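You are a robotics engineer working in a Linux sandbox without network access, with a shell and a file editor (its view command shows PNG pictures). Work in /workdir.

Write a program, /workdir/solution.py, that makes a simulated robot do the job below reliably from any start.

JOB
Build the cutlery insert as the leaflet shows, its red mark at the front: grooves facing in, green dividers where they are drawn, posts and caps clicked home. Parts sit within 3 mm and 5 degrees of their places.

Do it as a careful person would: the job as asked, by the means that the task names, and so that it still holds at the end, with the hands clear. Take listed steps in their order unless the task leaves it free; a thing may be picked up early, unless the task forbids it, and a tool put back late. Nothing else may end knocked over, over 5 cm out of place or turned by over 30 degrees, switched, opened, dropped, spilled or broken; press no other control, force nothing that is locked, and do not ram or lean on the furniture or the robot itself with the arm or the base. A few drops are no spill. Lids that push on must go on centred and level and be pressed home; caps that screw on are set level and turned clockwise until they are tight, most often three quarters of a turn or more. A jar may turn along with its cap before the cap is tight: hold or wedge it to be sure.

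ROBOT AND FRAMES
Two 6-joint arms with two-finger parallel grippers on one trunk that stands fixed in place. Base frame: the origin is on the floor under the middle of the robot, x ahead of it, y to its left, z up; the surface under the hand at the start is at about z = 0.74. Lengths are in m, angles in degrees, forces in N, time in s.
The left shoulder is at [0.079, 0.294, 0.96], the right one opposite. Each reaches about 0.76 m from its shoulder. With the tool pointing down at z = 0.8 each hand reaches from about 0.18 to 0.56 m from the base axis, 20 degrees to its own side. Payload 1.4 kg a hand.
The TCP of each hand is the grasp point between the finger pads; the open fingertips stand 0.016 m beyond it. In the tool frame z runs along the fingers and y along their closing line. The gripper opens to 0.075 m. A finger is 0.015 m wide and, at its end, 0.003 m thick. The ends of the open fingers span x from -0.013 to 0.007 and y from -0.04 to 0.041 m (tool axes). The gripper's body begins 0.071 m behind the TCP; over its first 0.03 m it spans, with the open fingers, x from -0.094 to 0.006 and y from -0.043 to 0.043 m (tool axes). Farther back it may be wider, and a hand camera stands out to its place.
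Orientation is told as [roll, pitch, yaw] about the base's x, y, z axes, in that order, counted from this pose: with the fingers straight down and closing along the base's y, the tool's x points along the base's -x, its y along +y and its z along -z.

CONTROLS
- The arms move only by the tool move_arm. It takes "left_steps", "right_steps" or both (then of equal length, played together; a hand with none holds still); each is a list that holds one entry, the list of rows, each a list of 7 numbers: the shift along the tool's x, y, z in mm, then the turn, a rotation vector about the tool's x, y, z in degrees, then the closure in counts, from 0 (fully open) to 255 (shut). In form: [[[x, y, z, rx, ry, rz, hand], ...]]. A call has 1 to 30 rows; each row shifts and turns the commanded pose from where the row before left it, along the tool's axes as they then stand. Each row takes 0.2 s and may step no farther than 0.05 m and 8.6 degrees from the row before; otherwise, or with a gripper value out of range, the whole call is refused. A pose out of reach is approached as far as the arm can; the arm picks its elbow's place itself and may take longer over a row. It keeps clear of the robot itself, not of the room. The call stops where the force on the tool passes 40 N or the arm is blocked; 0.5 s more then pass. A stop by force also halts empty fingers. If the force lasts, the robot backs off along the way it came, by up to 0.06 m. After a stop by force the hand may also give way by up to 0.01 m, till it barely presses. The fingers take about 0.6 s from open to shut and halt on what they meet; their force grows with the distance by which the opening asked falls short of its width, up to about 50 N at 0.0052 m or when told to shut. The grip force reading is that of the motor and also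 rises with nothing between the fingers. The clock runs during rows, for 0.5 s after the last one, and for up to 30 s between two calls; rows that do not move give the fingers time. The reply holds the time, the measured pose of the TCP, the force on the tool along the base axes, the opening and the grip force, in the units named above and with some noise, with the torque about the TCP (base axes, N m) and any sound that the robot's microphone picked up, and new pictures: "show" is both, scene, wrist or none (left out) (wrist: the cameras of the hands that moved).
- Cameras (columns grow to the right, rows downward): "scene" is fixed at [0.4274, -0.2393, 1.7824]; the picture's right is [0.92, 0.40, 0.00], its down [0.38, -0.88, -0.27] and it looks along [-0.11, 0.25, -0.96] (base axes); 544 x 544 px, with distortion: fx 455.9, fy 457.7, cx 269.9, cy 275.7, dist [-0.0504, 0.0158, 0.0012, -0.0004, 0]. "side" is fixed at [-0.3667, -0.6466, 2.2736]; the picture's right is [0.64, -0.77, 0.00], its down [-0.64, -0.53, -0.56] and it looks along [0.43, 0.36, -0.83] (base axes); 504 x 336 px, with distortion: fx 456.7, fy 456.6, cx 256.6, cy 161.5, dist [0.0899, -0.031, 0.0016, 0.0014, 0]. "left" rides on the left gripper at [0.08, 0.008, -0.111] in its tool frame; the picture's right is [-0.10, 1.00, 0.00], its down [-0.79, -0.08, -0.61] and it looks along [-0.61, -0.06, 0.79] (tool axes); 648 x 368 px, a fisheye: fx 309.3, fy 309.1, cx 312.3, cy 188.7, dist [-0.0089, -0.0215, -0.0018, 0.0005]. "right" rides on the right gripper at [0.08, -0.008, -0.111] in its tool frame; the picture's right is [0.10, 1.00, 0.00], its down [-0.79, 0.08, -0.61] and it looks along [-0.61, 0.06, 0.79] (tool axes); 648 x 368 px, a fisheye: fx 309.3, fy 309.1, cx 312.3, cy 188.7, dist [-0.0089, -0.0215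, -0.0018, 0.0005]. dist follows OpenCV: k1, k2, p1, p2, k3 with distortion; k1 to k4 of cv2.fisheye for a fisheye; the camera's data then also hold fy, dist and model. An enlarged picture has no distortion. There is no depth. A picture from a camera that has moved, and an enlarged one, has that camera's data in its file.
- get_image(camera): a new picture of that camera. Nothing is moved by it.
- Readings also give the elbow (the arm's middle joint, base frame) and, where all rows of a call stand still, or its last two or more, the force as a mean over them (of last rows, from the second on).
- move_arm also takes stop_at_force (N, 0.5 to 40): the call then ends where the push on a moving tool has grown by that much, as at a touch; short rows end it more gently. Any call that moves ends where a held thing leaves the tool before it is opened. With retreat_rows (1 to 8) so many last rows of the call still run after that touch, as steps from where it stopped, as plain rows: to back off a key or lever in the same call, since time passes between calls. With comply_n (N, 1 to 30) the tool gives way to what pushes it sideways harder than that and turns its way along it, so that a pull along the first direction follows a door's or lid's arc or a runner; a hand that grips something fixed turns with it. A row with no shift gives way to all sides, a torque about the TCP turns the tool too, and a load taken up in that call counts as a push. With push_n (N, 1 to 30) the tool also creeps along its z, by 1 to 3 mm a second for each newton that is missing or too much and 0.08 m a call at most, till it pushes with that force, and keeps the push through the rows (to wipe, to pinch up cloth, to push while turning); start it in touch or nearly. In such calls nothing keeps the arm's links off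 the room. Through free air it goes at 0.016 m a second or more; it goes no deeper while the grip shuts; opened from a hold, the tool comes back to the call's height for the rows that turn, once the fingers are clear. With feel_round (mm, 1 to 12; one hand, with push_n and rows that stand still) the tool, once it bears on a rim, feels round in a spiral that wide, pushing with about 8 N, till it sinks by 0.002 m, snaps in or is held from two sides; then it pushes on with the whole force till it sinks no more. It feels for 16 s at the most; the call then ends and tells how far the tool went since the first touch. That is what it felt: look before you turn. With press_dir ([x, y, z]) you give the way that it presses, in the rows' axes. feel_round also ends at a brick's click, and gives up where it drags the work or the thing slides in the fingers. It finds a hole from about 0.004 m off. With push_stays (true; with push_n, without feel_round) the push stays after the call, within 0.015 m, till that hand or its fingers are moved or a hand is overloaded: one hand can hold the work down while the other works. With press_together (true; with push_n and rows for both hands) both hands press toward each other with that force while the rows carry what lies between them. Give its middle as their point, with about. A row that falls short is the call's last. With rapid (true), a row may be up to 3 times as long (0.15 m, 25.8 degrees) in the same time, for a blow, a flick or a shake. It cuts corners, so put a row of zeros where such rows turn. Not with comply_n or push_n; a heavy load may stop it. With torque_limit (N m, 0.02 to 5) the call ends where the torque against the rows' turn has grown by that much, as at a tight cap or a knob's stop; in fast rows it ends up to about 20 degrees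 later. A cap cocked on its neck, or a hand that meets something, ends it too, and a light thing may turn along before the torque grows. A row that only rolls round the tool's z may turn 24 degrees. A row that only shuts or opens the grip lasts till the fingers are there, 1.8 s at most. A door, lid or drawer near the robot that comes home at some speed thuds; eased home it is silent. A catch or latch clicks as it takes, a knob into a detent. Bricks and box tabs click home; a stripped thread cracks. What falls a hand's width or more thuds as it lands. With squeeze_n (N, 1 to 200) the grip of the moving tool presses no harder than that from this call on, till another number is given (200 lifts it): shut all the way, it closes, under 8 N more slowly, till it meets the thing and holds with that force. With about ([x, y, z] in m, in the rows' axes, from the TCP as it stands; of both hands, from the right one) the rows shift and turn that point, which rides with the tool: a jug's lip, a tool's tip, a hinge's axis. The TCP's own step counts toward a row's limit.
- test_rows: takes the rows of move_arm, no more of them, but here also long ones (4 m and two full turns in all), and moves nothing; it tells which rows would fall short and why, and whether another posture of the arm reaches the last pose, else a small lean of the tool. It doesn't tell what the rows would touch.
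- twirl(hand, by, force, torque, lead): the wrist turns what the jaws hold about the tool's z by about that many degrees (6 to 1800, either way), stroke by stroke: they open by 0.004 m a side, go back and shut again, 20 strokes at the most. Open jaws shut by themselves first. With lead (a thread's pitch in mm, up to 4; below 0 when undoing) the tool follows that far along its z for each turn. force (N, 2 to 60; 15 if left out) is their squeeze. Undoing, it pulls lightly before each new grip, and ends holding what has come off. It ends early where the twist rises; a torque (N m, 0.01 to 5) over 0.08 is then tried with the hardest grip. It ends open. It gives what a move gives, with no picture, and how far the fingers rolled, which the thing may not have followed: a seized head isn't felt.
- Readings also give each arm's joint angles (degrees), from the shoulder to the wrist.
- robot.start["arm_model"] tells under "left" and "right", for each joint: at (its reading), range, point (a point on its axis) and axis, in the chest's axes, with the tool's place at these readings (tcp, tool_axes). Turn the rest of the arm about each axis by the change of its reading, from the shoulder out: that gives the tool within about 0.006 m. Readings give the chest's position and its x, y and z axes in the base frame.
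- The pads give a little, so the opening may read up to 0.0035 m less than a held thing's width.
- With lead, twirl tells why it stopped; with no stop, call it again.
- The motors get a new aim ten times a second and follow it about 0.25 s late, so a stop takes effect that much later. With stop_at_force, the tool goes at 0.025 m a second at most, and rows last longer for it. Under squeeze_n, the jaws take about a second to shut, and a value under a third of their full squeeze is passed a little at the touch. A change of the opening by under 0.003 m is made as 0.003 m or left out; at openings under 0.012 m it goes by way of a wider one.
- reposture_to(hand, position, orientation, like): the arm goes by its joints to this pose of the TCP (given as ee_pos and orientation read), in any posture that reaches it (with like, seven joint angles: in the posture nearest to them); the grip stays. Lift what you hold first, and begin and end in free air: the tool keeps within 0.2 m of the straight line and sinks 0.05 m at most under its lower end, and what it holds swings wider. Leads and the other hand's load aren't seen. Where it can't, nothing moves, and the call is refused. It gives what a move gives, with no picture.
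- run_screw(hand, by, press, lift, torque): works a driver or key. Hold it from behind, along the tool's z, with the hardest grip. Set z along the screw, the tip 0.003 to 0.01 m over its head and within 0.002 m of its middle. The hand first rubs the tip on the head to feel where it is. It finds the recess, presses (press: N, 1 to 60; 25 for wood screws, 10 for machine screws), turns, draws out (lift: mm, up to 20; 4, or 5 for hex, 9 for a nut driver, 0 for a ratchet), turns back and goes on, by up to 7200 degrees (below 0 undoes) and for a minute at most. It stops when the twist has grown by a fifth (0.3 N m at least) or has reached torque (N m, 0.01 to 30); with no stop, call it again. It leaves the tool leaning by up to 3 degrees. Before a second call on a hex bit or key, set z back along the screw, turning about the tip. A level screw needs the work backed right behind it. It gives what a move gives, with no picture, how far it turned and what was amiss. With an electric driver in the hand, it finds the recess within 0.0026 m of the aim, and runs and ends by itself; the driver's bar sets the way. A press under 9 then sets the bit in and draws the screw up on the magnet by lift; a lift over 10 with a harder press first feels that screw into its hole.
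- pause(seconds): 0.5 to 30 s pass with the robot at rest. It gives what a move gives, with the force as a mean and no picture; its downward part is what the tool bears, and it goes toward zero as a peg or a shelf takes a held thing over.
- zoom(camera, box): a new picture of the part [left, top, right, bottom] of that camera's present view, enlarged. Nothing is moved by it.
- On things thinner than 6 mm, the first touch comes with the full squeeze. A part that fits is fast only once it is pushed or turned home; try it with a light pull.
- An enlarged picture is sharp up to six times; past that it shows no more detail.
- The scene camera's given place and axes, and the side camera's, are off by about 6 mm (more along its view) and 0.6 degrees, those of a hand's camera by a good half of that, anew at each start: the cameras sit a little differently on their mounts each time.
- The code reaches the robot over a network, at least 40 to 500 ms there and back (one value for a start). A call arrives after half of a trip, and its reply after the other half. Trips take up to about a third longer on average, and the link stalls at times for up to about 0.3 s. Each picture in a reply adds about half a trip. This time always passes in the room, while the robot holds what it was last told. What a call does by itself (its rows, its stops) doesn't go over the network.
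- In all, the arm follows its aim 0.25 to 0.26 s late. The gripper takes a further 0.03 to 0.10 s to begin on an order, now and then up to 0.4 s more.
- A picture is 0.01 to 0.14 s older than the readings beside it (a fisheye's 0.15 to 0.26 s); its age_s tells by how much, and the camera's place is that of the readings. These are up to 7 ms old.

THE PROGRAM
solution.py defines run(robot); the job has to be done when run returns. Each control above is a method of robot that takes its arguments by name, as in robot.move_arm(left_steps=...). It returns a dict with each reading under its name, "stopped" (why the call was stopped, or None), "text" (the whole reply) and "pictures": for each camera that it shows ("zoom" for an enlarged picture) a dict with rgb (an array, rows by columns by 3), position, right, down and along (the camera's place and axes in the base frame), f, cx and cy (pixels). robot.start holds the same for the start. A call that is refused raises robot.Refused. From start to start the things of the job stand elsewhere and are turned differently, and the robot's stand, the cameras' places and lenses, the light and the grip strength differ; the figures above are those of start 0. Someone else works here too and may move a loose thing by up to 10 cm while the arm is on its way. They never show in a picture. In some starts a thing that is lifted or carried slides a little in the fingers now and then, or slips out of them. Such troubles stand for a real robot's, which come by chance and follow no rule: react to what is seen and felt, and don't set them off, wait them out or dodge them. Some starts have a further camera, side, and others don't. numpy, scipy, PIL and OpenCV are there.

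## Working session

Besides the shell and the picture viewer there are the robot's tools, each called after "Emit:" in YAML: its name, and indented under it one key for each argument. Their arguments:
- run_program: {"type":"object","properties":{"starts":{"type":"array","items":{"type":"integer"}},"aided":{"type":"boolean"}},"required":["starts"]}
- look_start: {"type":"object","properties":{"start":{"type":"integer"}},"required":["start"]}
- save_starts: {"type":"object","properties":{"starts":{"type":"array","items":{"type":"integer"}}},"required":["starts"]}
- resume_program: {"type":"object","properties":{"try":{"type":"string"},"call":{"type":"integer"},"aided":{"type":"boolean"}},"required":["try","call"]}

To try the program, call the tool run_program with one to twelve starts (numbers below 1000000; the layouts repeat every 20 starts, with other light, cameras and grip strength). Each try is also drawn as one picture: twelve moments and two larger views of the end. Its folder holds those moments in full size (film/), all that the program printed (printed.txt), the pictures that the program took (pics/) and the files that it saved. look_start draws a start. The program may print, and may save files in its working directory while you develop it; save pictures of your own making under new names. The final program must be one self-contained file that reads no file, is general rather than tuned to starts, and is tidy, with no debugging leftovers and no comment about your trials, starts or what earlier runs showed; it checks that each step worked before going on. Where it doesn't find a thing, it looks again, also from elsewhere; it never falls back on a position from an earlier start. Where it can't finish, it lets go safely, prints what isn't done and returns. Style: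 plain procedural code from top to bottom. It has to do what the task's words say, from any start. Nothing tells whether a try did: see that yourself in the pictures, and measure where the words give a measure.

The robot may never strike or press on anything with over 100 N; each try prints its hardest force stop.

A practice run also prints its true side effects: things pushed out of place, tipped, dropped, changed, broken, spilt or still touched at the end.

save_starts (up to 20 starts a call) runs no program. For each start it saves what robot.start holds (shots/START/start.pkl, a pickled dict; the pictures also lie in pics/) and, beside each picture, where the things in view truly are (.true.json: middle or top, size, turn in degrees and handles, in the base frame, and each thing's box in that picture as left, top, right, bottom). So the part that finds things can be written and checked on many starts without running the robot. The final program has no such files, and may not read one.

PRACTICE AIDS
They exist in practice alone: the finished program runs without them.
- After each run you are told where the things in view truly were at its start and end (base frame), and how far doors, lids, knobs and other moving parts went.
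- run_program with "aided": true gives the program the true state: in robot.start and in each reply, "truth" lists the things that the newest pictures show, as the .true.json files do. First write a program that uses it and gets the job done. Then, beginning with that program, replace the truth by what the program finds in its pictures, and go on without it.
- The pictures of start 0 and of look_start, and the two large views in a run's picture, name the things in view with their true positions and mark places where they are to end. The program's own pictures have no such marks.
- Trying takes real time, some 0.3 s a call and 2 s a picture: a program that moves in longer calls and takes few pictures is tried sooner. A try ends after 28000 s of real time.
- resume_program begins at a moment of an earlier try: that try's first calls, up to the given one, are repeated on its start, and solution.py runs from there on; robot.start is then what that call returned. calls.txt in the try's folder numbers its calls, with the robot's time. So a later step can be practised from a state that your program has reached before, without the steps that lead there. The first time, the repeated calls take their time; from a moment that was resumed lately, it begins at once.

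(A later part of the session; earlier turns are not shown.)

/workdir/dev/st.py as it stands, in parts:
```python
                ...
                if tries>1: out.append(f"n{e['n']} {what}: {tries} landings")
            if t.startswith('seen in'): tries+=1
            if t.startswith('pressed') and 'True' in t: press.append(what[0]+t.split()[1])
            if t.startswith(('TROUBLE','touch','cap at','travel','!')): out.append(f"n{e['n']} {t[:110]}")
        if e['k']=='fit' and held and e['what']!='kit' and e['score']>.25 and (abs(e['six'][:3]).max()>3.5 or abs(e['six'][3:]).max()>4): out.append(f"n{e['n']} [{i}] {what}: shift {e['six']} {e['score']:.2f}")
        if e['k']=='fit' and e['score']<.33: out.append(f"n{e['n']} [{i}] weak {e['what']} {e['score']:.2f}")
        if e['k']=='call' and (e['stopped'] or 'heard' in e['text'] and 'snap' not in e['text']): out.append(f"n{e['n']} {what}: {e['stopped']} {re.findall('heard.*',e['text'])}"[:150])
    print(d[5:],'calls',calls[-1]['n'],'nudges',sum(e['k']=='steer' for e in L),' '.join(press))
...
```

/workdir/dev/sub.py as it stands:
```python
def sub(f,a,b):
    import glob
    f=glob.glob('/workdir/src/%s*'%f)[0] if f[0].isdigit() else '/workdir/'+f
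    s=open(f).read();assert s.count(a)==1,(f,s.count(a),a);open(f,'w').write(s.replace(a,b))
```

Emit:
run_program:
  starts: [28,39,33,30,31,22,25,26,27,29,32,35]

```text
start 28: the program ran to its end; ended at 1666 s after 1066 calls; force stops 0; side effects: none; picture: runs/020_start28/film.png
truly, at the start (base frame, m): long dark wall middle [0.57, 0.412, 0.777], turned 0.0 degrees; short dark wall middle [0.54, 0.33, 0.777], turned 0.0 degrees; long dark wall middle [0.57, 0.371, 0.777], turned 0.0 degrees; short dark wall middle [0.54, 0.289, 0.777], turned 0.0 degrees; pale long divider middle [0.54, -0.23, 0.777], turned 0.0 degrees; pale long divider middle [0.54, -0.271, 0.777], turned 0.0 degrees; pale long divider middle [0.54, -0.312, 0.777], turned 0.0 degrees; green cross divider middle [0.43, -0.162, 0.777], turned -90.0 degrees; green cross divider middle [0.475, -0.162, 0.777], turned -90.0 degrees; green cross divider middle [0.52, -0.162, 0.777], turned -90.0 degrees; green cross divider middle [0.565, -0.162, 0.777], turned -90.0 degrees; green cross divider middle [0.61, -0.162, 0.777], turned -90.0 degrees; slotted corner post middle [0.435, 0.242, 0.786], turned -90.0 degrees; black post cap middle [0.71, 0.155, 0.758], turned -90.0 degrees; slotted corner post middle [0.497, 0.242, 0.786], turned -90.0 degrees; black post cap middle [0.698, 0.101, 0.758], turned 140.0 degrees
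truly, at the end (base frame, m): long dark wall middle [0.432, 0.05, 0.787], turned -90.0 degrees; short dark wall middle [0.54, 0.188, 0.787], turned -180.0 degrees; long dark wall middle [0.649, 0.051, 0.787], turned 90.0 degrees; short dark wall middle [0.54, -0.088, 0.787], turned 0.0 degrees; pale long divider middle [0.541, 0.12, 0.787], turned 0.0 degrees; pale long divider middle [0.541, 0.051, 0.787], turned 0.0 degrees; pale long divider middle [0.54, -0.019, 0.787], turned 0.0 degrees; green cross divider middle [0.592, 0.154, 0.787], turned -90.0 degrees; green cross divider middle [0.593, 0.016, 0.787], turned -90.0 degrees; green cross divider middle [0.541, 0.086, 0.787], turned -90.0 degrees; green cross divider middle [0.489, 0.154, 0.787], turned -90.0 degrees; green cross divider middle [0.488, -0.053, 0.787], turned -90.0 degrees; slotted corner post middle [0.649, -0.088, 0.786], turned -180.0 degrees; black post cap middle [0.648, 0.188, 0.819], turned -90.0 degrees; slotted corner post middle [0.433, -0.088, 0.786], turned -90.0 degrees; black post cap middle [0.649, -0.088, 0.819], turned 141.0 degrees

start 39: the program ran to its end; ended at 1493 s after 1138 calls; force stops 0; side effects: none; picture: runs/020_start39/film.png
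truly, at the start (base frame, m): long dark wall middle [0.52, 0.412, 0.777], turned 0.0 degrees; short dark wall middle [0.49, 0.33, 0.777], turned 0.0 degrees; long dark wall middle [0.52, 0.371, 0.777], turned 0.0 degrees; short dark wall middle [0.49, 0.289, 0.777], turned 0.0 degrees; pale long divider middle [0.49, -0.23, 0.777], turned 0.0 degrees; pale long divider middle [0.49, -0.271, 0.777], turned 0.0 degrees; pale long divider middle [0.49, -0.312, 0.777], turned 0.0 degrees; green cross divider middle [0.38, -0.162, 0.777], turned -90.0 degrees; green cross divider middle [0.425, -0.162, 0.777], turned -90.0 degrees; green cross divider middle [0.47, -0.162, 0.777], turned -90.0 degrees; green cross divider middle [0.515, -0.162, 0.777], turned -90.0 degrees; green cross divider middle [0.56, -0.162, 0.777], turned -90.0 degrees; slotted corner post middle [0.385, 0.242, 0.786], turned -90.0 degrees; black post cap middle [0.651, 0.141, 0.758], turned -36.0 degrees; slotted corner post middle [0.447, 0.242, 0.786], turned -90.0 degrees; black post cap middle [0.66, 0.085, 0.758], turned -90.0 degrees
truly, at the end (base frame, m): long dark wall middle [0.382, 0.049, 0.787], turned -90.0 degrees; short dark wall middle [0.489, 0.188, 0.787], turned -180.0 degrees; long dark wall middle [0.598, 0.05, 0.787], turned 90.0 degrees; short dark wall middle [0.491, -0.088, 0.787], turned 0.0 degrees; pale long divider middle [0.49, 0.118, 0.787], turned 0.0 degrees; pale long divider middle [0.491, 0.049, 0.787], turned 0.0 degrees; pale long divider middle [0.491, -0.019, 0.787], turned 0.0 degrees; green cross divider middle [0.542, 0.154, 0.787], turned -90.0 degrees; green cross divider middle [0.543, 0.015, 0.787], turned -90.0 degrees; green cross divider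 middle [0.49, 0.083, 0.787], turned -90.0 degrees; green cross divider middle [0.437, 0.154, 0.787], turned -89.0 degrees; green cross divider middle [0.438, -0.054, 0.787], turned -90.0 degrees; slotted corner post middle [0.598, -0.088, 0.786], turned -91.0 degrees; black post cap middle [0.382, 0.188, 0.819], turned -35.0 degrees; slotted corner post middle [0.382, -0.088, 0.786], turned -90.0 degrees; black post cap middle [0.382, -0.088, 0.819], turned -90.0 degrees

start 33: the program ran to its end; ended at 945 s after 460 calls; force stops 0; side effects: none; picture: runs/020_start33/film.png
truly, at the start (base frame, m): long dark wall middle [0.42, 0.362, 0.777], turned 0.0 degrees; short dark wall middle [0.39, 0.28, 0.777], turned 0.0 degrees; long dark wall middle [0.42, 0.321, 0.777], turned 0.0 degrees; short dark wall middle [0.39, 0.239, 0.777], turned 0.0 degrees; pale long divider middle [0.39, -0.28, 0.777], turned 0.0 degrees; pale long divider middle [0.39, -0.321, 0.777], turned 0.0 degrees; pale long divider middle [0.39, -0.362, 0.777], turned 0.0 degrees; green cross divider middle [0.28, -0.212, 0.777], turned -90.0 degrees; green cross divider middle [0.325, -0.212, 0.777], turned -90.0 degrees; green cross divider middle [0.37, -0.212, 0.777], turned -90.0 degrees; green cross divider middle [0.415, -0.212, 0.777], turned -90.0 degrees; green cross divider middle [0.46, -0.212, 0.777], turned -90.0 degrees; slotted corner post middle [0.285, 0.192, 0.786], turned -90.0 degrees; black post cap middle [0.56, 0.105, 0.758], turned -90.0 degrees; slotted corner post middle [0.347, 0.192, 0.786], turned -90.0 degrees; black post cap middle [0.56, 0.035, 0.758], turned -90.0 degrees
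truly, at the end (base frame, m): long dark wall middle [0.497, 0.0, 0.787], turned 90.0 degrees; short dark wall middle [0.39, 0.28, 0.777], turned 0.0 degrees; long dark wall middle [0.409, 0.34, 0.769], turned 0.0 degrees; short dark wall middle [0.39, 0.239, 0.777], turned 0.0 degrees; pale long divider middle [0.39, -0.28, 0.777], turned 0.0 degrees; pale long divider middle [0.39, -0.321, 0.777], turned 0.0 degrees; pale long divider middle [0.39, -0.362, 0.777], turned 0.0 degrees; green cross divider middle [0.28, -0.212, 0.777], turned -90.0 degrees; green cross divider middle [0.325, -0.212, 0.777], turned -90.0 degrees; green cross divider middle [0.37, -0.212, 0.777], turned -90.0 degrees; green cross divider middle [0.415, -0.212, 0.777], turned -90.0 degrees; green cross divider middle [0.46, -0.212, 0.777], turned -90.0 degrees; slotted corner post middle [0.497, -0.138, 0.786], turned -91.0 degrees; black post cap middle [0.56, 0.105, 0.758], turned -90.0 degrees; slotted corner post middle [0.498, 0.138, 0.786], turned -90.0 degrees; black post cap middle [0.56, 0.035, 0.758], turned -90.0 degrees
no hand can bring a long wall to its place

start 30: the program ran to its end; ended at 95 s after 56 calls; force stops 0; side effects: none; picture: runs/020_start30/film.png
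truly, at the start (base frame, m): long dark wall middle [0.57, 0.412, 0.777], turned 0.0 degrees; short dark wall middle [0.54, 0.33, 0.777], turned 0.0 degrees; long dark wall middle [0.57, 0.371, 0.777], turned 0.0 degrees; short dark wall middle [0.54, 0.289, 0.777], turned 0.0 degrees; pale long divider middle [0.54, -0.23, 0.777], turned 0.0 degrees; pale long divider middle [0.54, -0.271, 0.777], turned 0.0 degrees; pale long divider middle [0.54, -0.312, 0.777], turned 0.0 degrees; green cross divider middle [0.43, -0.162, 0.777], turned -90.0 degrees; green cross divider middle [0.475, -0.162, 0.777], turned -90.0 degrees; green cross divider middle [0.52, -0.162, 0.777], turned -90.0 degrees; green cross divider middle [0.565, -0.162, 0.777], turned -90.0 degrees; green cross divider middle [0.61, -0.162, 0.777], turned -90.0 degrees; slotted corner post middle [0.435, 0.242, 0.786], turned -90.0 degrees; black post cap middle [0.71, 0.155, 0.758], turned -90.0 degrees; slotted corner post middle [0.497, 0.242, 0.786], turned -90.0 degrees; black post cap middle [0.71, 0.085, 0.758], turned -90.0 degrees
truly, at the end (base frame, m): long dark wall middle [0.57, 0.412, 0.777], turned 0.0 degrees; short dark wall middle [0.54, 0.33, 0.777], turned 0.0 degrees; long dark wall middle [0.57, 0.371, 0.777], turned 0.0 degrees; short dark wall middle [0.54, 0.289, 0.777], turned 0.0 degrees; pale long divider middle [0.54, -0.23, 0.777], turned 0.0 degrees; pale long divider middle [0.54, -0.271, 0.777], turned 0.0 degrees; pale long divider middle [0.54, -0.312, 0.777], turned 0.0 degrees; green cross divider middle [0.43, -0.162, 0.777], turned -90.0 degrees; green cross divider middle [0.475, -0.162, 0.777], turned -90.0 degrees; green cross divider middle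 [0.52, -0.162, 0.777], turned -90.0 degrees; green cross divider middle [0.565, -0.162, 0.777], turned -90.0 degrees; green cross divider middle [0.61, -0.162, 0.777], turned -90.0 degrees; slotted corner post middle [0.435, 0.242, 0.786], turned -90.0 degrees; black post cap middle [0.71, 0.155, 0.758], turned -90.0 degrees; slotted corner post middle [0.497, 0.242, 0.786], turned -90.0 degrees; black post cap middle [0.71, 0.085, 0.758], turned -90.0 degrees
no fingertip reaches the cap

start 31: the program ran to its end; ended at 1658 s after 1383 calls; force stops 0; side effects: none; picture: runs/020_start31/film.png
truly, at the start (base frame, m): long dark wall middle [0.57, 0.362, 0.777], turned 0.0 degrees; short dark wall middle [0.54, 0.28, 0.777], turned 0.0 degrees; long dark wall middle [0.57, 0.321, 0.777], turned 0.0 degrees; short dark wall middle [0.54, 0.239, 0.777], turned 0.0 degrees; pale long divider middle [0.54, -0.28, 0.777], turned 0.0 degrees; pale long divider middle [0.54, -0.321, 0.777], turned 0.0 degrees; pale long divider middle [0.54, -0.362, 0.777], turned 0.0 degrees; green cross divider middle [0.43, -0.212, 0.777], turned -90.0 degrees; green cross divider middle [0.475, -0.212, 0.777], turned -90.0 degrees; green cross divider middle [0.52, -0.212, 0.777], turned -90.0 degrees; green cross divider middle [0.565, -0.212, 0.777], turned -90.0 degrees; green cross divider middle [0.61, -0.212, 0.777], turned -90.0 degrees; slotted corner post middle [0.435, 0.192, 0.786], turned -90.0 degrees; black post cap middle [0.7, 0.103, 0.758], turned -15.0 degrees; slotted corner post middle [0.497, 0.192, 0.786], turned -90.0 degrees; black post cap middle [0.71, 0.035, 0.758], turned -90.0 degrees
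truly, at the end (base frame, m): long dark wall middle [0.432, -0.001, 0.787], turned -90.0 degrees; short dark wall middle [0.539, 0.138, 0.787], turned -180.0 degrees; long dark wall middle [0.648, 0.0, 0.787], turned 90.0 degrees; short dark wall middle [0.54, -0.138, 0.787], turned 0.0 degrees; pale long divider middle [0.539, 0.068, 0.787], turned 0.0 degrees; pale long divider middle [0.539, 0.0, 0.787], turned 0.0 degrees; pale long divider middle [0.539, -0.069, 0.787], turned 0.0 degrees; green cross divider middle [0.591, 0.104, 0.787], turned -90.0 degrees; green cross divider middle [0.591, -0.035, 0.787], turned -90.0 degrees; green cross divider middle [0.539, 0.034, 0.787], turned -90.0 degrees; green cross divider middle [0.487, 0.104, 0.787], turned -90.0 degrees; green cross divider middle [0.488, -0.103, 0.787], turned -90.0 degrees; slotted corner post middle [0.648, -0.138, 0.786], turned -180.0 degrees; black post cap middle [0.648, -0.138, 0.819], turned -15.0 degrees; slotted corner post middle [0.432, -0.138, 0.786], turned -90.0 degrees; black post cap middle [0.432, -0.138, 0.819], turned -93.0 degrees

start 22: the program ran to its end; ended at 1096 s after 849 calls; force stops 0; side effects: none; picture: runs/020_start22/film.png
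truly, at the start (base frame, m): long dark wall middle [0.47, 0.412, 0.777], turned 0.0 degrees; short dark wall middle [0.44, 0.33, 0.777], turned 0.0 degrees; long dark wall middle [0.47, 0.371, 0.777], turned 0.0 degrees; short dark wall middle [0.44, 0.289, 0.777], turned 0.0 degrees; pale long divider middle [0.44, -0.23, 0.777], turned 0.0 degrees; pale long divider middle [0.44, -0.271, 0.777], turned 0.0 degrees; pale long divider middle [0.44, -0.312, 0.777], turned 0.0 degrees; green cross divider middle [0.33, -0.162, 0.777], turned -90.0 degrees; green cross divider middle [0.375, -0.162, 0.777], turned -90.0 degrees; green cross divider middle [0.42, -0.162, 0.777], turned -90.0 degrees; green cross divider middle [0.465, -0.162, 0.777], turned -90.0 degrees; green cross divider middle [0.51, -0.162, 0.777], turned -90.0 degrees; slotted corner post middle [0.335, 0.242, 0.786], turned -90.0 degrees; black post cap middle [0.61, 0.194, 0.758], turned -74.0 degrees; slotted corner post middle [0.397, 0.242, 0.786], turned -90.0 degrees; black post cap middle [0.61, 0.085, 0.758], turned -90.0 degrees
truly, at the end (base frame, m): long dark wall middle [0.331, 0.051, 0.787], turned -90.0 degrees; short dark wall middle [0.439, 0.188, 0.787], turned 180.0 degrees; long dark wall middle [0.548, 0.05, 0.787], turned 90.0 degrees; short dark wall middle [0.439, -0.088, 0.787], turned 0.0 degrees; pale long divider middle [0.439, 0.12, 0.787], turned 0.0 degrees; pale long divider middle [0.439, 0.051, 0.787], turned 0.0 degrees; pale long divider middle [0.439, -0.019, 0.787], turned 0.0 degrees; green cross divider middle [0.491, 0.154, 0.787], turned -90.0 degrees; green cross divider middle [0.491, 0.016, 0.787], turned -90.0 degrees; green cross divider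 middle [0.439, 0.086, 0.787], turned -90.0 degrees; green cross divider middle [0.387, 0.154, 0.787], turned -90.0 degrees; green cross divider middle [0.387, -0.053, 0.787], turned -90.0 degrees; slotted corner post middle [0.331, -0.088, 0.786], turned -90.0 degrees; black post cap middle [0.332, 0.188, 0.819], turned -75.0 degrees; slotted corner post middle [0.547, -0.088, 0.786], turned -90.0 degrees; black post cap middle [0.548, 0.188, 0.819], turned -166.0 degrees

start 25: the program ran to its end; ended at 449 s after 298 calls; force stops 0; side effects: none; picture: runs/020_start25/film.png
truly, at the start (base frame, m): long dark wall middle [0.47, 0.412, 0.777], turned 0.0 degrees; short dark wall middle [0.44, 0.33, 0.777], turned 0.0 degrees; long dark wall middle [0.47, 0.371, 0.777], turned 0.0 degrees; short dark wall middle [0.44, 0.289, 0.777], turned 0.0 degrees; pale long divider middle [0.44, -0.23, 0.777], turned 0.0 degrees; pale long divider middle [0.44, -0.271, 0.777], turned 0.0 degrees; pale long divider middle [0.44, -0.312, 0.777], turned 0.0 degrees; green cross divider middle [0.33, -0.162, 0.777], turned -90.0 degrees; green cross divider middle [0.375, -0.162, 0.777], turned -90.0 degrees; green cross divider middle [0.42, -0.162, 0.777], turned -90.0 degrees; green cross divider middle [0.465, -0.162, 0.777], turned -90.0 degrees; green cross divider middle [0.51, -0.162, 0.777], turned -90.0 degrees; slotted corner post middle [0.335, 0.242, 0.786], turned -90.0 degrees; black post cap middle [0.61, 0.155, 0.758], turned -90.0 degrees; slotted corner post middle [0.397, 0.242, 0.786], turned -90.0 degrees; black post cap middle [0.61, 0.085, 0.758], turned -90.0 degrees
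truly, at the end (base frame, m): long dark wall middle [0.47, 0.412, 0.777], turned 0.0 degrees; short dark wall middle [0.44, 0.33, 0.777], turned 0.0 degrees; long dark wall middle [0.47, 0.371, 0.777], turned 0.0 degrees; short dark wall middle [0.44, 0.289, 0.777], turned 0.0 degrees; pale long divider middle [0.44, -0.23, 0.777], turned 0.0 degrees; pale long divider middle [0.44, -0.271, 0.777], turned 0.0 degrees; pale long divider middle [0.44, -0.312, 0.777], turned 0.0 degrees; green cross divider middle [0.33, -0.162, 0.777], turned -90.0 degrees; green cross divider middle [0.375, -0.162, 0.777], turned -90.0 degrees; green cross divider middle [0.42, -0.162, 0.777], turned -90.0 degrees; green cross divider middle [0.465, -0.162, 0.777], turned -90.0 degrees; green cross divider middle [0.51, -0.162, 0.777], turned -90.0 degrees; slotted corner post middle [0.547, -0.088, 0.786], turned -1.0 degrees; black post cap middle [0.61, 0.155, 0.758], turned -90.0 degrees; slotted corner post middle [0.263, -0.296, 0.753], turned -41.0 degrees; black post cap middle [0.248, 0.09, 0.746], turned 149.0 degrees
no hand can bring a post to its place

start 26: the program ran to its end; ended at 1252 s after 889 calls; force stops 0; side effects: none; picture: runs/020_start26/film.png
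truly, at the start (base frame, m): long dark wall middle [0.47, 0.362, 0.777], turned 0.0 degrees; short dark wall middle [0.44, 0.28, 0.777], turned 0.0 degrees; long dark wall middle [0.47, 0.321, 0.777], turned 0.0 degrees; short dark wall middle [0.44, 0.239, 0.777], turned 0.0 degrees; pale long divider middle [0.44, -0.28, 0.777], turned 0.0 degrees; pale long divider middle [0.44, -0.321, 0.777], turned 0.0 degrees; pale long divider middle [0.44, -0.362, 0.777], turned 0.0 degrees; green cross divider middle [0.33, -0.212, 0.777], turned -90.0 degrees; green cross divider middle [0.375, -0.212, 0.777], turned -90.0 degrees; green cross divider middle [0.42, -0.212, 0.777], turned -90.0 degrees; green cross divider middle [0.465, -0.212, 0.777], turned -90.0 degrees; green cross divider middle [0.51, -0.212, 0.777], turned -90.0 degrees; slotted corner post middle [0.335, 0.192, 0.786], turned -90.0 degrees; black post cap middle [0.595, 0.094, 0.758], turned -122.0 degrees; slotted corner post middle [0.397, 0.192, 0.786], turned -90.0 degrees; black post cap middle [0.61, 0.035, 0.758], turned -90.0 degrees
truly, at the end (base frame, m): long dark wall middle [0.332, 0.0, 0.787], turned -90.0 degrees; short dark wall middle [0.439, 0.138, 0.787], turned -180.0 degrees; long dark wall middle [0.548, 0.0, 0.787], turned 90.0 degrees; short dark wall middle [0.439, -0.138, 0.787], turned 0.0 degrees; pale long divider middle [0.44, 0.069, 0.787], turned 0.0 degrees; pale long divider middle [0.44, 0.0, 0.787], turned 0.0 degrees; pale long divider middle [0.439, -0.069, 0.787], turned 0.0 degrees; green cross divider middle [0.492, -0.034, 0.787], turned -90.0 degrees; green cross divider middle [0.491, 0.104, 0.787], turned -90.0 degrees; green cross divider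 middle [0.387, 0.105, 0.787], turned -90.0 degrees; green cross divider middle [0.44, 0.034, 0.787], turned 90.0 degrees; green cross divider middle [0.387, -0.103, 0.787], turned -90.0 degrees; slotted corner post middle [0.548, -0.138, 0.786], turned 180.0 degrees; black post cap middle [0.548, -0.138, 0.819], turned 74.0 degrees; slotted corner post middle [0.332, -0.138, 0.786], turned -90.0 degrees; black post cap middle [0.332, -0.138, 0.819], turned 0.0 degrees

start 27: the program ran to its end; ended at 1317 s after 894 calls; force stops 0; side effects: none; picture: runs/020_start27/film.png
truly, at the start (base frame, m): long dark wall middle [0.47, 0.412, 0.777], turned 0.0 degrees; short dark wall middle [0.44, 0.33, 0.777], turned 0.0 degrees; long dark wall middle [0.47, 0.371, 0.777], turned 0.0 degrees; short dark wall middle [0.44, 0.289, 0.777], turned 0.0 degrees; pale long divider middle [0.44, -0.23, 0.777], turned 0.0 degrees; pale long divider middle [0.44, -0.271, 0.777], turned 0.0 degrees; pale long divider middle [0.44, -0.312, 0.777], turned 0.0 degrees; green cross divider middle [0.33, -0.162, 0.777], turned -90.0 degrees; green cross divider middle [0.375, -0.162, 0.777], turned -90.0 degrees; green cross divider middle [0.42, -0.162, 0.777], turned -90.0 degrees; green cross divider middle [0.465, -0.162, 0.777], turned -90.0 degrees; green cross divider middle [0.51, -0.162, 0.777], turned -90.0 degrees; slotted corner post middle [0.335, 0.242, 0.786], turned -90.0 degrees; black post cap middle [0.626, 0.173, 0.758], turned -101.0 degrees; slotted corner post middle [0.397, 0.242, 0.786], turned -90.0 degrees; black post cap middle [0.61, 0.085, 0.758], turned -90.0 degrees
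truly, at the end (base frame, m): long dark wall middle [0.331, 0.05, 0.787], turned -90.0 degrees; short dark wall middle [0.44, 0.188, 0.787], turned -180.0 degrees; long dark wall middle [0.548, 0.05, 0.787], turned 90.0 degrees; short dark wall middle [0.439, -0.088, 0.787], turned 0.0 degrees; pale long divider middle [0.44, 0.119, 0.787], turned 0.0 degrees; pale long divider middle [0.44, 0.051, 0.787], turned 0.0 degrees; pale long divider middle [0.44, -0.019, 0.787], turned 0.0 degrees; green cross divider middle [0.492, 0.154, 0.787], turned -90.0 degrees; green cross divider middle [0.492, 0.016, 0.787], turned -90.0 degrees; green cross divider middle [0.44, 0.085, 0.787], turned -90.0 degrees; green cross divider middle [0.388, 0.154, 0.787], turned -90.0 degrees; green cross divider middle [0.388, -0.053, 0.787], turned -90.0 degrees; slotted corner post middle [0.332, -0.088, 0.786], turned -90.0 degrees; black post cap middle [0.332, 0.188, 0.819], turned -98.0 degrees; slotted corner post middle [0.548, -0.088, 0.786], turned -90.0 degrees; black post cap middle [0.548, 0.188, 0.819], turned -91.0 degrees

start 29: the program ran to its end; ended at 1289 s after 894 calls; force stops 0; side effects: none; picture: runs/020_start29/film.png
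truly, at the start (base frame, m): long dark wall middle [0.47, 0.412, 0.777], turned 0.0 degrees; short dark wall middle [0.44, 0.33, 0.777], turned 0.0 degrees; long dark wall middle [0.47, 0.371, 0.777], turned 0.0 degrees; short dark wall middle [0.44, 0.289, 0.777], turned 0.0 degrees; pale long divider middle [0.44, -0.23, 0.777], turned 0.0 degrees; pale long divider middle [0.44, -0.271, 0.777], turned 0.0 degrees; pale long divider middle [0.44, -0.312, 0.777], turned 0.0 degrees; green cross divider middle [0.33, -0.162, 0.777], turned -90.0 degrees; green cross divider middle [0.375, -0.162, 0.777], turned -90.0 degrees; green cross divider middle [0.42, -0.162, 0.777], turned -90.0 degrees; green cross divider middle [0.465, -0.162, 0.777], turned -90.0 degrees; green cross divider middle [0.51, -0.162, 0.777], turned -90.0 degrees; slotted corner post middle [0.335, 0.242, 0.786], turned -90.0 degrees; black post cap middle [0.597, 0.218, 0.758], turned -142.0 degrees; slotted corner post middle [0.397, 0.242, 0.786], turned -90.0 degrees; black post cap middle [0.61, 0.085, 0.758], turned -90.0 degrees
truly, at the end (base frame, m): long dark wall middle [0.331, 0.05, 0.787], turned -90.0 degrees; short dark wall middle [0.439, 0.189, 0.787], turned -180.0 degrees; long dark wall middle [0.547, 0.051, 0.787], turned 90.0 degrees; short dark wall middle [0.439, -0.088, 0.787], turned 0.0 degrees; pale long divider middle [0.439, 0.12, 0.787], turned 0.0 degrees; pale long divider middle [0.439, 0.05, 0.787], turned 0.0 degrees; pale long divider middle [0.439, -0.019, 0.787], turned 0.0 degrees; green cross divider middle [0.491, 0.155, 0.787], turned -90.0 degrees; green cross divider middle [0.491, 0.017, 0.787], turned -90.0 degrees; green cross divider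 middle [0.439, 0.085, 0.787], turned -90.0 degrees; green cross divider middle [0.387, 0.155, 0.787], turned -90.0 degrees; green cross divider middle [0.387, -0.053, 0.787], turned -90.0 degrees; slotted corner post middle [0.331, -0.088, 0.786], turned -89.0 degrees; black post cap middle [0.331, 0.188, 0.819], turned -143.0 degrees; slotted corner post middle [0.547, -0.088, 0.786], turned -91.0 degrees; black post cap middle [0.331, -0.088, 0.819], turned -92.0 degrees

start 32: the program ran to its end; ended at 1231 s after 959 calls; force stops 0; side effects: none; picture: runs/020_start32/film.png
truly, at the start (base frame, m): long dark wall middle [0.47, 0.412, 0.777], turned 0.0 degrees; short dark wall middle [0.44, 0.33, 0.777], turned 0.0 degrees; long dark wall middle [0.47, 0.371, 0.777], turned 0.0 degrees; short dark wall middle [0.44, 0.289, 0.777], turned 0.0 degrees; pale long divider middle [0.44, -0.23, 0.777], turned 0.0 degrees; pale long divider middle [0.44, -0.271, 0.777], turned 0.0 degrees; pale long divider middle [0.44, -0.312, 0.777], turned 0.0 degrees; green cross divider middle [0.33, -0.162, 0.777], turned -90.0 degrees; green cross divider middle [0.375, -0.162, 0.777], turned -90.0 degrees; green cross divider middle [0.42, -0.162, 0.777], turned -90.0 degrees; green cross divider middle [0.465, -0.162, 0.777], turned -90.0 degrees; green cross divider middle [0.51, -0.162, 0.777], turned -90.0 degrees; slotted corner post middle [0.335, 0.242, 0.786], turned -90.0 degrees; black post cap middle [0.617, 0.171, 0.758], turned 54.0 degrees; slotted corner post middle [0.397, 0.242, 0.786], turned -90.0 degrees; black post cap middle [0.61, 0.085, 0.758], turned -90.0 degrees
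truly, at the end (base frame, m): long dark wall middle [0.331, 0.051, 0.787], turned -90.0 degrees; short dark wall middle [0.44, 0.189, 0.787], turned -180.0 degrees; long dark wall middle [0.548, 0.05, 0.787], turned 90.0 degrees; short dark wall middle [0.44, -0.088, 0.787], turned 0.0 degrees; pale long divider middle [0.441, 0.12, 0.787], turned 0.0 degrees; pale long divider middle [0.441, 0.051, 0.787], turned 0.0 degrees; pale long divider middle [0.44, -0.019, 0.787], turned 0.0 degrees; green cross divider middle [0.492, 0.154, 0.787], turned -89.0 degrees; green cross divider middle [0.492, 0.015, 0.787], turned -90.0 degrees; green cross divider middle [0.441, 0.085, 0.787], turned -90.0 degrees; green cross divider middle [0.388, 0.155, 0.787], turned -89.0 degrees; green cross divider middle [0.388, -0.054, 0.787], turned -90.0 degrees; slotted corner post middle [0.332, -0.088, 0.786], turned -90.0 degrees; black post cap middle [0.332, 0.188, 0.819], turned -30.0 degrees; slotted corner post middle [0.548, -0.087, 0.786], turned -90.0 degrees; black post cap middle [0.332, -0.088, 0.819], turned 0.0 degrees

start 35: the program ran to its end; ended at 1648 s after 1016 calls; force stops 0; side effects: none; picture: runs/020_start35/film.png
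truly, at the start (base frame, m): long dark wall middle [0.47, 0.412, 0.777], turned 0.0 degrees; short dark wall middle [0.44, 0.33, 0.777], turned 0.0 degrees; long dark wall middle [0.47, 0.371, 0.777], turned 0.0 degrees; short dark wall middle [0.44, 0.289, 0.777], turned 0.0 degrees; pale long divider middle [0.44, -0.23, 0.777], turned 0.0 degrees; pale long divider middle [0.44, -0.271, 0.777], turned 0.0 degrees; pale long divider middle [0.44, -0.312, 0.777], turned 0.0 degrees; green cross divider middle [0.33, -0.162, 0.777], turned -90.0 degrees; green cross divider middle [0.375, -0.162, 0.777], turned -90.0 degrees; green cross divider middle [0.42, -0.162, 0.777], turned -90.0 degrees; green cross divider middle [0.465, -0.162, 0.777], turned -90.0 degrees; green cross divider middle [0.51, -0.162, 0.777], turned -90.0 degrees; slotted corner post middle [0.335, 0.242, 0.786], turned -90.0 degrees; black post cap middle [0.627, 0.196, 0.758], turned 171.0 degrees; slotted corner post middle [0.397, 0.242, 0.786], turned -90.0 degrees; black post cap middle [0.61, 0.085, 0.758], turned -90.0 degrees
truly, at the end (base frame, m): long dark wall middle [0.331, 0.051, 0.787], turned -90.0 degrees; short dark wall middle [0.439, 0.189, 0.787], turned -180.0 degrees; long dark wall middle [0.548, 0.051, 0.787], turned 90.0 degrees; short dark wall middle [0.439, -0.088, 0.787], turned 0.0 degrees; pale long divider middle [0.439, 0.12, 0.787], turned 0.0 degrees; pale long divider middle [0.438, 0.051, 0.787], turned 0.0 degrees; pale long divider middle [0.439, -0.018, 0.787], turned 0.0 degrees; green cross divider middle [0.491, 0.154, 0.787], turned -90.0 degrees; green cross divider middle [0.49, 0.017, 0.787], turned -90.0 degrees; green cross divider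 middle [0.439, 0.086, 0.787], turned -91.0 degrees; green cross divider middle [0.387, 0.155, 0.787], turned -90.0 degrees; green cross divider middle [0.387, -0.053, 0.787], turned -90.0 degrees; slotted corner post middle [0.331, -0.088, 0.786], turned -90.0 degrees; black post cap middle [0.331, 0.188, 0.819], turned 175.0 degrees; slotted corner post middle [0.547, -0.088, 0.786], turned -90.0 degrees; black post cap middle [0.331, -0.088, 0.819], turned -90.0 degrees
```

```bash
cd /workdir; python3 dev/st.py 20 9 | cut -c1-150
```

```text
020_start22 calls 847 nudges 211 p26 p32 p32 p32 c20 c20 c26 c32
     n9 ! found cap scene 0.87 [158. -29.  -0.   0.   0.  -0.]
     n11 ! found cap scene 0.82 [ 166. -175.   -0.    0.   -0.    0.]
     n13 ! found cap scene 0.89 [171.  34.  -0.   0.  -0.  -0.]
     n15 ! found cap scene 0.88 [171. 143.  -0.   0.   0.   0.]
     n154 [234] post left 0.0 w 26.0 to[108.138.]: shift [ 2.5 -0.1 14.8  0.1  0.1  0.5] 0.68
     n264 [425] weak kit 0.00
     n626 [1043] green divider right 1.0 w 6.0 to[0.34.5]: shift [ 3.8 -0.1  4.6  0.1 -1.2  0.2] 0.69
020_start25 calls 298 nudges 41 p26 p26 p26
     n9 ! found cap scene 0.87 [ 175. -156.   -0.    0.   -0.    0.]
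     n11 ! found cap scene 0.88 [170. 104.  -0.   0.  -0.  -0.]
     n13 ! found cap scene 0.88 [167. -20.  -0.   0.  -0.  -0.]
     n15 ! found cap scene 0.88 [170.  34.  -0.   0.  -0.  -0.]
     n141 post left 3.2 w 26.0 to[108.-138.]: stopped in row 8 (left hand): the arm was blocked; the commanded pose is now the measured one []
     n146 touch post right 0.8 [23. 52. 64. 40. 91. -2.] [0. 0. 0.]
     n165 [248] weak post 0.14
     n165 [249] weak post 0.19
     n165 touch post right 0.8 [23. 47. 67. 42. 91. -2.] [0. 0. 0.]
020_start26 calls 887 nudges 226 p26 p26 p32 p26 c32 c26 c32 c24
     n9 ! found cap scene 0.86 [155.  93.  -0.   0.   0.   0.]
     n11 ! found cap scene 0.88 [157. -53.  -0.   0.  -0.  -0.]
     n13 ! found cap scene 0.86 [170.  34.  -0.  -0.  -0.   0.]
     n15 ! found cap scene 0.85 [ 166. -149.   -0.    0.   -0.    0.]
     n876 touch cap left 0.0 [ 30.  28. 102.  51.  90.   1.] [0. 0. 0.]
020_start27 calls 892 nudges 223 p32 p32 p26 p26 c20 c26 c32 c32
     n9 ! found cap scene 0.86 [170. -36.  -0.  -0.  -0.  -0.]
     n11 ! found cap scene 0.85 [ 185. -171.   -0.   -0.   -0.   -0.]
     n13 ! found cap scene 0.88 [170.  34.  -0.   0.   0.   0.]
     n15 ! found cap scene 0.87 [186. 122.  -0.   0.   0.  -0.]
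     n34 [45] weak cap 0.12
     n34 [46] weak cap 0.18
     n34 ! trouble the cap is not where it was
     n38 [51] weak cap 0.09
     n40 ! found cap scene 0.88 [173. 189.  -0.   0.   0.   0.]
020_start28 calls 1064 nudges 261 p26 p37 p32 p26 c26 c26 c20 c32
     n9 ! found cap scene 0.84 [157.  51.  -0.   0.  -0.   0.]
     n11 ! found cap scene 0.89 [169. 105.  -0.   0.  -0.   0.]
     n13 ! found cap scene 0.89 [169. -35.  -0.   0.  -0.  -0.]
     n15 ! found cap scene 0.84 [ 172. -134.   -0.    0.   -0.   -0.]
     n84 touch cap right -5.9 [ 22.  77.  54.  -7.  93. -86.] [20.88  6.93 -3.67]
     n103 cap at [ 150.01 -140.71    0.02]
     n127 touch cap left -3.3 [ 25.  83.  43.  -2.  80. -99.] [ 17.12 -13.82  -3.67]
     n145 [206] weak kit 0.00
     n145 cap at [147.02  27.21   0.16]
020_start29 calls 892 nudges 235 p26 p32 p26 p32 c20 c20 c26 c26
     n9 ! found cap scene 0.89 [170. -36.  -0.  -0.  -0.   0.]
     n11 ! found cap scene 0.86 [ 153. -144.   -0.    0.   -0.    0.]
     n13 ! found cap scene 0.9 [157. 167.  -0.   0.   0.   0.]
     n15 ! found cap scene 0.85 [170.  34.  -0.  -0.  -0.  -0.]
     n313 [519] weak kit 0.00
     n411 long wall left 0.0 w 10.0 to[-108.0.]: 5 landings
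     n484 [814] short wall left 0.0 w 10.0 to[0.138.]: shift [ 0.8 -0.   6.  -0.  -0.6  0.1] 0.65
020_start30 calls 56 nudges 8 
     n9 ! found cap scene 0.88 [ 151. -187.   -0.    0.   -0.    0.]
     n11 ! found cap scene 0.9 [170. 104.  -0.   0.   0.  -0.]
     n13 ! found cap scene 0.86 [170.  34.  -0.   0.  -0.   0.]
     n15 ! found cap scene 0.88 [164. -44.  -0.   0.  -0.  -0.]
     n44 ! trouble the fingers missed the cap
     n48 [69] cap right 7.2 w 28.0 to[-190.-180.]: shift [10.1 -7.4  0.   0.  -0.  -0. ] 0.81
     n48 ! found cap scene 0.81 [ 161. -194.   -0.    0.   -0.   -0.]
     n48 ! trouble no fingertip reaches the cap
     n49 ! found cap scene 0.84 [ 161. -194.   -0.    0.   -0.   -0.]
020_start31 calls 1381 nudges 527 p32 p32 p26 p32 c32 c20 c26 c20
     n9 ! found cap scene 0.92 [160. 102.  -0.   0.  -0.   0.]
     n11 ! found cap scene 0.89 [160. -87.  -0.   0.  -0.  -0.]
     n13 ! found cap scene 0.9 [170. -36.  -0.   0.  -0.  -0.]
     n15 ! found cap scene 0.87 [170.  34.  -0.  -0.  -0.   0.]
     n31 travel left lacking 0
     n83 touch cap right -5.7 [ 21.  76.  56. -10. 100. 101.] [21.84  2.62 -3.67]
     n101 cap at [146.65 -54.74  -0.15]
     n127 touch cap left -4.5 [ 23.  80.  48.  -4.  80. -95.] [ 17.49 -13.35  -3.67]
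     n145 cap at [147.3   88.86   0.02]
020_start32 calls 957 nudges 277 p32 p20 p26 p26 c20 c32 c26 c26
     n9 ! found cap scene 0.9 [ 169. -171.   -0.    0.   -0.   -0.]
     n11 ! found cap scene 0.86 [164. -53.  -0.  -0.  -0.   0.]
     n13 ! found cap scene 0.88 [177. 120.  -0.  -0.  -0.   0.]
     n15 ! found cap scene 0.9 [170.  34.  -0.   0.  -0.   0.]
     n163 post left 3.3 w 26.0 to[108.-138.]: stopped in row 8 (left hand): the arm was blocked; the commanded pose is now the measured one ['heard: s
     n549 pale divider right 1.8 w 10.0 to[0.69.]: 2 landings
     n893 [1519] weak kit 0.28
     n920 [1566] weak cap 0.05
     n920 [1567] weak cap 0.21
020_start33 calls 460 nudges 118 p20 p26 p32 p32
     n9 ! found cap scene 0.88 [ 171. -105.    0.    0.    0.    0.]
     n11 ! found cap scene 0.91 [171.  35.  -0.   0.   0.  -0.]
     n13 ! found cap scene 0.84 [186. -43.  -0.   0.   0.  -0.]
     n15 ! found cap scene 0.91 [171. 105.  -0.   0.  -0.  -0.]
     n99 post right 0.0 w 26.0 to[108.-138.]: 2 landings
     n146 post left 0.0 w 26.0 to[108.138.]: 2 landings
     n231 long wall left 4.6 w 10.0 to[108.0.]: stopped in row 6 (left hand): the held thing left the tool; the commanded pose is now the measured one
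     n232 ! trouble the left arm was stopped: stopped in row 6 (left hand): the held thing left the tool; the commanded 
     n235 [396] long wall left 4.6 w 10.0 to[108.0.]: shift [ -2.2 -26.2  -0.8   0.4  -0.2   0.6] 0.27
020_start35 calls 1014 nudges 292 p26 p20 p32 p26 c32 c20 c20 c26
     n9 ! found cap scene 0.88 [ 170. -137.   -0.    0.   -0.   -0.]
     n11 ! found cap scene 0.87 [171. -36.  -0.   0.   0.  -0.]
     n13 ! found cap scene 0.88 [171.  34.  -0.   0.  -0.   0.]
     n15 ! found cap scene 0.85 [188. 145.  -0.   0.   0.  -0.]
     n435 [707] short wall left 0.0 w 10.0 to[0.138.]: shift [ 0.7 -0.   4.9  0.5  0.1  0.2] 0.62
     n763 green divider right 1.2 w 6.0 to[-52.103.5]: 2 landings
     n861 cap right 0.4 w 28.0 to[108.-138.]: 3 landings
     n912 cap left 0.0 w 28.0 to[108.138.]: 2 landings
     n923 ! trouble the left arm was stopped: out of reach
020_start39 calls 1136 nudges 404 p32 p32 p26 p26 c20 c20 c20 c20
     n10 ! found cap scene 0.81 [171. -34.   0.  -0.  -0.   0.]
     n12 ! found cap scene 0.82 [ 163. -113.   -0.    0.    0.    0.]
     n14 ! found cap scene 0.86 [171.  36.  -0.  -0.  -0.   0.]
     n16 ! found cap scene 0.87 [162.  92.   0.   0.  -0.  -0.]
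     n150 [220] post left 6.0 w 26.0 to[108.-138.]: shift [ 4.  -0.1  2.5 -0.8 -0.3 -0.2] 0.65
     n172 post left 6.0 w 26.0 to[108.-138.]: stopped in row 8 (left hand): the arm was blocked; the commanded pose is now the measured one ['heard: s
     n403 short wall left 0.0 w 10.0 to[-45.0.]: stopped in row 6 (left hand): the held thing left the tool; the commanded pose is now the measured on
     n404 ! trouble the left arm was stopped: stopped in row 6 (left hand): the held thing left the tool; the commanded 
     n408 ! found short wall scene 0.69 [ -2. 280.  -0.   0.  -0.   0.]
```

```bash
cd /workdir && python3 - <<'E'
import sys;sys.path.insert(0,'/workdir/dev')
from sub import sub
sub('dev/st.py',"if t.startswith(('TROUBLE','touch','cap at','travel','!')): out.append(f\"n{e['n']} {t[:110]}\")","if t.startswith(('TROUBLE','touch','travel','!')) and (e['n']>18 or 'found' not in t) and 'arm was stopped: stopped' not in t and not (t.startswith('touch cap') and ' -' in t[:18]): out.append(f\"n{e['n']} {' '.join(t.split())[:90]}\")")
sub('dev/st.py',"e['k']=='fit' and e['score']<.33","e['k']=='fit' and e['score']<.33 and e['what']=='kit' and L[i-1]['k']=='fit' and L[i-1]['score']<.33")
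sub('dev/st.py',"{e['stopped']} {re","{str(e['stopped']).split('): ')[-1][:32]} {re")
sub('dev/st.py',"if t.startswith('seen in')","if t.startswith('! trouble'): held=False\n            if t.startswith('seen in')")
E
python3 dev/st.py 20 16 | cut -c1-130
```

```text
020_start22 calls 847 nudges 211 p26 p32 p32 p32 c20 c20 c26 c32
     n154 [234] post left 0.0 w 26.0 to[108.138.]: shift [ 2.5 -0.1 14.8  0.1  0.1  0.5] 0.68
     n626 [1043] green divider right 1.0 w 6.0 to[0.34.5]: shift [ 3.8 -0.1  4.6  0.1 -1.2  0.2] 0.69
020_start25 calls 298 nudges 41 p26 p26 p26
     n141 post left 3.2 w 26.0 to[108.-138.]: the arm was blocked; the command []
     n146 touch post right 0.8 [23. 52. 64. 40. 91. -2.] [0. 0. 0.]
     n165 touch post right 0.8 [23. 47. 67. 42. 91. -2.] [0. 0. 0.]
     n169 ! trouble the post is not where it was
     n205 ! found post left 0.6 [ 120. -310. 13. 78. -54. -54.]
     n211 post left 5.6 w 26.0 to[108.-138.]: None ['heard: thud']
     n295 ! trouble no hand can bring a post to its place
     n295 ! trouble no hand can bring a post to its place
     n295 ! trouble no hand can bring a post to its place
     n295 ! trouble no hand can bring a post to its place
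     n295 ! trouble no hand can bring a post to its place
     n295 ! trouble no hand can bring a post to its place
     n295 ! trouble no hand can bring a post to its place
     n295 TROUBLE no hand can bring a post to its place
020_start26 calls 887 nudges 226 p26 p26 p32 p26 c32 c26 c32 c24
     n876 touch cap left 0.0 [ 30. 28. 102. 51. 90. 1.] [0. 0. 0.]
020_start27 calls 892 nudges 223 p32 p32 p26 p26 c20 c26 c32 c32
     n34 ! trouble the cap is not where it was
     n40 ! found cap scene 0.88 [173. 189. -0. 0. 0. 0.]
     n157 post left 2.6 w 26.0 to[108.-138.]: the arm was blocked; the command ['heard: snap']
     n316 touch long wall left 0.8 [27. 51. 67. 34. 88. 1.] [0. 0. 0.]
     n371 long wall left 0.0 w 10.0 to[-108.0.]: 2 landings
020_start28 calls 1064 nudges 261 p26 p37 p32 p26 c26 c26 c20 c32
     n265 post left 1.4 w 26.0 to[108.138.]: the arm was blocked; the command []
     n270 touch post left 2.0 [12. 53. 68. 17. 92. -2.] [0. 0. 0.]
     n281 post left 1.4 w 26.0 to[108.138.]: the arm was blocked (hand on som ['heard: snap']
     n461 long wall left 13.3 lean 24 w 10.0 to[108.0.]: 3 landings
020_start29 calls 892 nudges 235 p26 p32 p26 p32 c20 c20 c26 c26
     n411 long wall left 0.0 w 10.0 to[-108.0.]: 5 landings
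     n484 [814] short wall left 0.0 w 10.0 to[0.138.]: shift [ 0.8 -0.   6.  -0.  -0.6  0.1] 0.65
020_start30 calls 56 nudges 8 
     n44 ! trouble the fingers missed the cap
     n48 ! found cap scene 0.81 [ 161. -194. -0. 0. -0. -0.]
     n48 ! trouble no fingertip reaches the cap
     n49 ! found cap scene 0.84 [ 161. -194. -0. 0. -0. -0.]
     n49 ! trouble no fingertip reaches the cap
     n50 ! found cap scene 0.85 [ 161. -194. -0. 0. -0. -0.]
     n50 ! trouble no fingertip reaches the cap
     n51 ! found cap scene 0.84 [ 161. -194. -0. 0. -0. -0.]
     n51 ! trouble no fingertip reaches the cap
     n52 ! found cap scene 0.84 [ 161. -194. -0. 0. -0. -0.]
     n52 ! trouble no fingertip reaches the cap
     n53 ! found cap scene 0.85 [ 161. -194. -0. 0. -0. -0.]
     n53 ! trouble no fingertip reaches the cap
     n53 TROUBLE no fingertip reaches the cap
020_start31 calls 1381 nudges 527 p32 p32 p26 p32 c32 c20 c26 c20
     n31 travel left lacking 0
     n234 post right 1.4 w 26.0 to[108.-138.]: the arm was blocked; the command ['heard: snap']
     n276 post left 1.7 w 26.0 to[108.138.]: the arm was blocked; the command ['heard: snap']
     n696 pale divider right 1.0 w 10.0 to[0.0.]: 2 landings
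     n841 [1422] green divider right 13.3 lean 24 w 6.0 to[52.103.5]: shift [-11.   -1.6   0.5   1.9 -10.6   6.9] 0.42
     n841 [1423] green divider right 13.3 lean 24 w 6.0 to[52.103.5]: shift [-31.5  -0.8  -6.4   3.1   1.5  -0.5] 0.52
     n898 [1534] green divider right 13.3 lean 24 w 6.0 to[52.103.5]: shift [24.5  1.8  8.7 -3.7 -3.2 -0.2] 0.62
     n901 [1539] green divider right 13.3 lean 24 w 6.0 to[52.103.5]: shift [ 4.3  0.1  1.6 -1.5  0.4 -1.4] 0.63
     n904 [1544] green divider right 13.3 lean 24 w 6.0 to[52.103.5]: shift [-3.4  0.4  4.8  0.9  1.   0.4] 0.43
     n904 [1545] green divider right 13.3 lean 24 w 6.0 to[52.103.5]: shift [-3.8  0.4  4.6  1.4  2.9  0.6] 0.44
     n1013 ! trouble the right arm was stopped: out of reach
     n1082 green divider right 12.4 lean 24 w 6.0 to[52.103.5]: 3 landings
     n1239 green divider right 2.0 w 64.0 to[-52.-103.5]: 2 landings
     n1271 cap right 1.4 w 28.0 to[108.-138.]: the arm was blocked; the command ['heard: snap']
     n1281 ! trouble the cap is not where it was
     n1287 ! found cap scene 0.9 [-247. -61. -12. 0. -0. -0.]
020_start32 calls 957 nudges 277 p32 p20 p26 p26 c20 c32 c26 c26
     n163 post left 3.3 w 26.0 to[108.-138.]: the arm was blocked; the command ['heard: snap']
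     n549 pale divider right 1.8 w 10.0 to[0.69.]: 2 landings
     n920 ! trouble the cap is not where it was
     n927 ! found cap scene 0.89 [-195. 169. -12. 0. -0. 0.]
020_start33 calls 460 nudges 118 p20 p26 p32 p32
     n99 post right 0.0 w 26.0 to[108.-138.]: 2 landings
     n146 post left 0.0 w 26.0 to[108.138.]: 2 landings
     n231 long wall left 4.6 w 10.0 to[108.0.]: the held thing left the tool; th []
     n282 ! found long wall left 0.56 [ 16. -424. -7. 73. -63. -63.]
     n303 ! trouble the fingers missed the long wall
     n308 ! found long wall scene 0.53 [ 30. 368. -0. -0. 0. 0.]
     n328 ! trouble the fingers missed the long wall
     n333 ! found long wall scene 0.52 [ 30. 367. -0. -0. 0. 0.]
     n353 ! trouble the fingers missed the long wall
     n365 ! found long wall scene 0.52 [ 30. 369. -0. -1. 0. 0.]
     n386 ! trouble the fingers missed the long wall
     n391 ! found long wall scene 0.53 [ 30. 371. 0. -2. 1. 0.]
     n414 [688] long wall left 0.1 w 10.0 to[-65.0.]: shift [-0.8 -0.1 -4.9  0.1  0.7  0.6] 0.58
     n418 [693] long wall left 0.1 w 10.0 to[-65.0.]: shift [ 0.7 -0.   4.3 -0.2 -2.7  0. ] 0.62
     n456 ! trouble no hand can bring a long wall to its place
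     n457 ! trouble no hand can bring a long wall to its place
020_start35 calls 1014 nudges 292 p26 p20 p32 p26 c32 c20 c20 c26
     n435 [707] short wall left 0.0 w 10.0 to[0.138.]: shift [ 0.7 -0.   4.9  0.5  0.1  0.2] 0.62
     n763 green divider right 1.2 w 6.0 to[-52.103.5]: 2 landings
     n861 cap right 0.4 w 28.0 to[108.-138.]: 3 landings
     n912 cap left 0.0 w 28.0 to[108.138.]: 2 landings
     n923 ! trouble the left arm was stopped: out of reach
     n927 ! found cap scene 0.93 [-191. 41. -12. 0. 0. -75.]
     n968 ! trouble the left arm was stopped: out of reach
     n972 ! found cap scene 0.91 [-192. 180. -12. 0. 0. -75.]
020_start39 calls 1136 nudges 404 p32 p32 p26 p26 c20 c20 c20 c20
     n150 [220] post left 6.0 w 26.0 to[108.-138.]: shift [ 4.  -0.1  2.5 -0.8 -0.3 -0.2] 0.65
     n172 post left 6.0 w 26.0 to[108.-138.]: the arm was blocked; the command ['heard: snap']
     n403 short wall left 0.0 w 10.0 to[-45.0.]: the held thing left the tool; th []
     n408 ! found short wall scene 0.69 [ -2. 280. -0. 0. -0. 0.]
     n563 pale divider right 3.5 w 10.0 to[0.69.]: 2 landings
     n888 ! trouble the right arm was stopped: out of reach
     n959 ! trouble the cap is not where it was
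     n966 ! found cap scene 0.88 [-221. 0. -12. -0. 0. -0.]
     n1069 cap left 0.4 w 28.0 to[108.138.]: 3 landings
```

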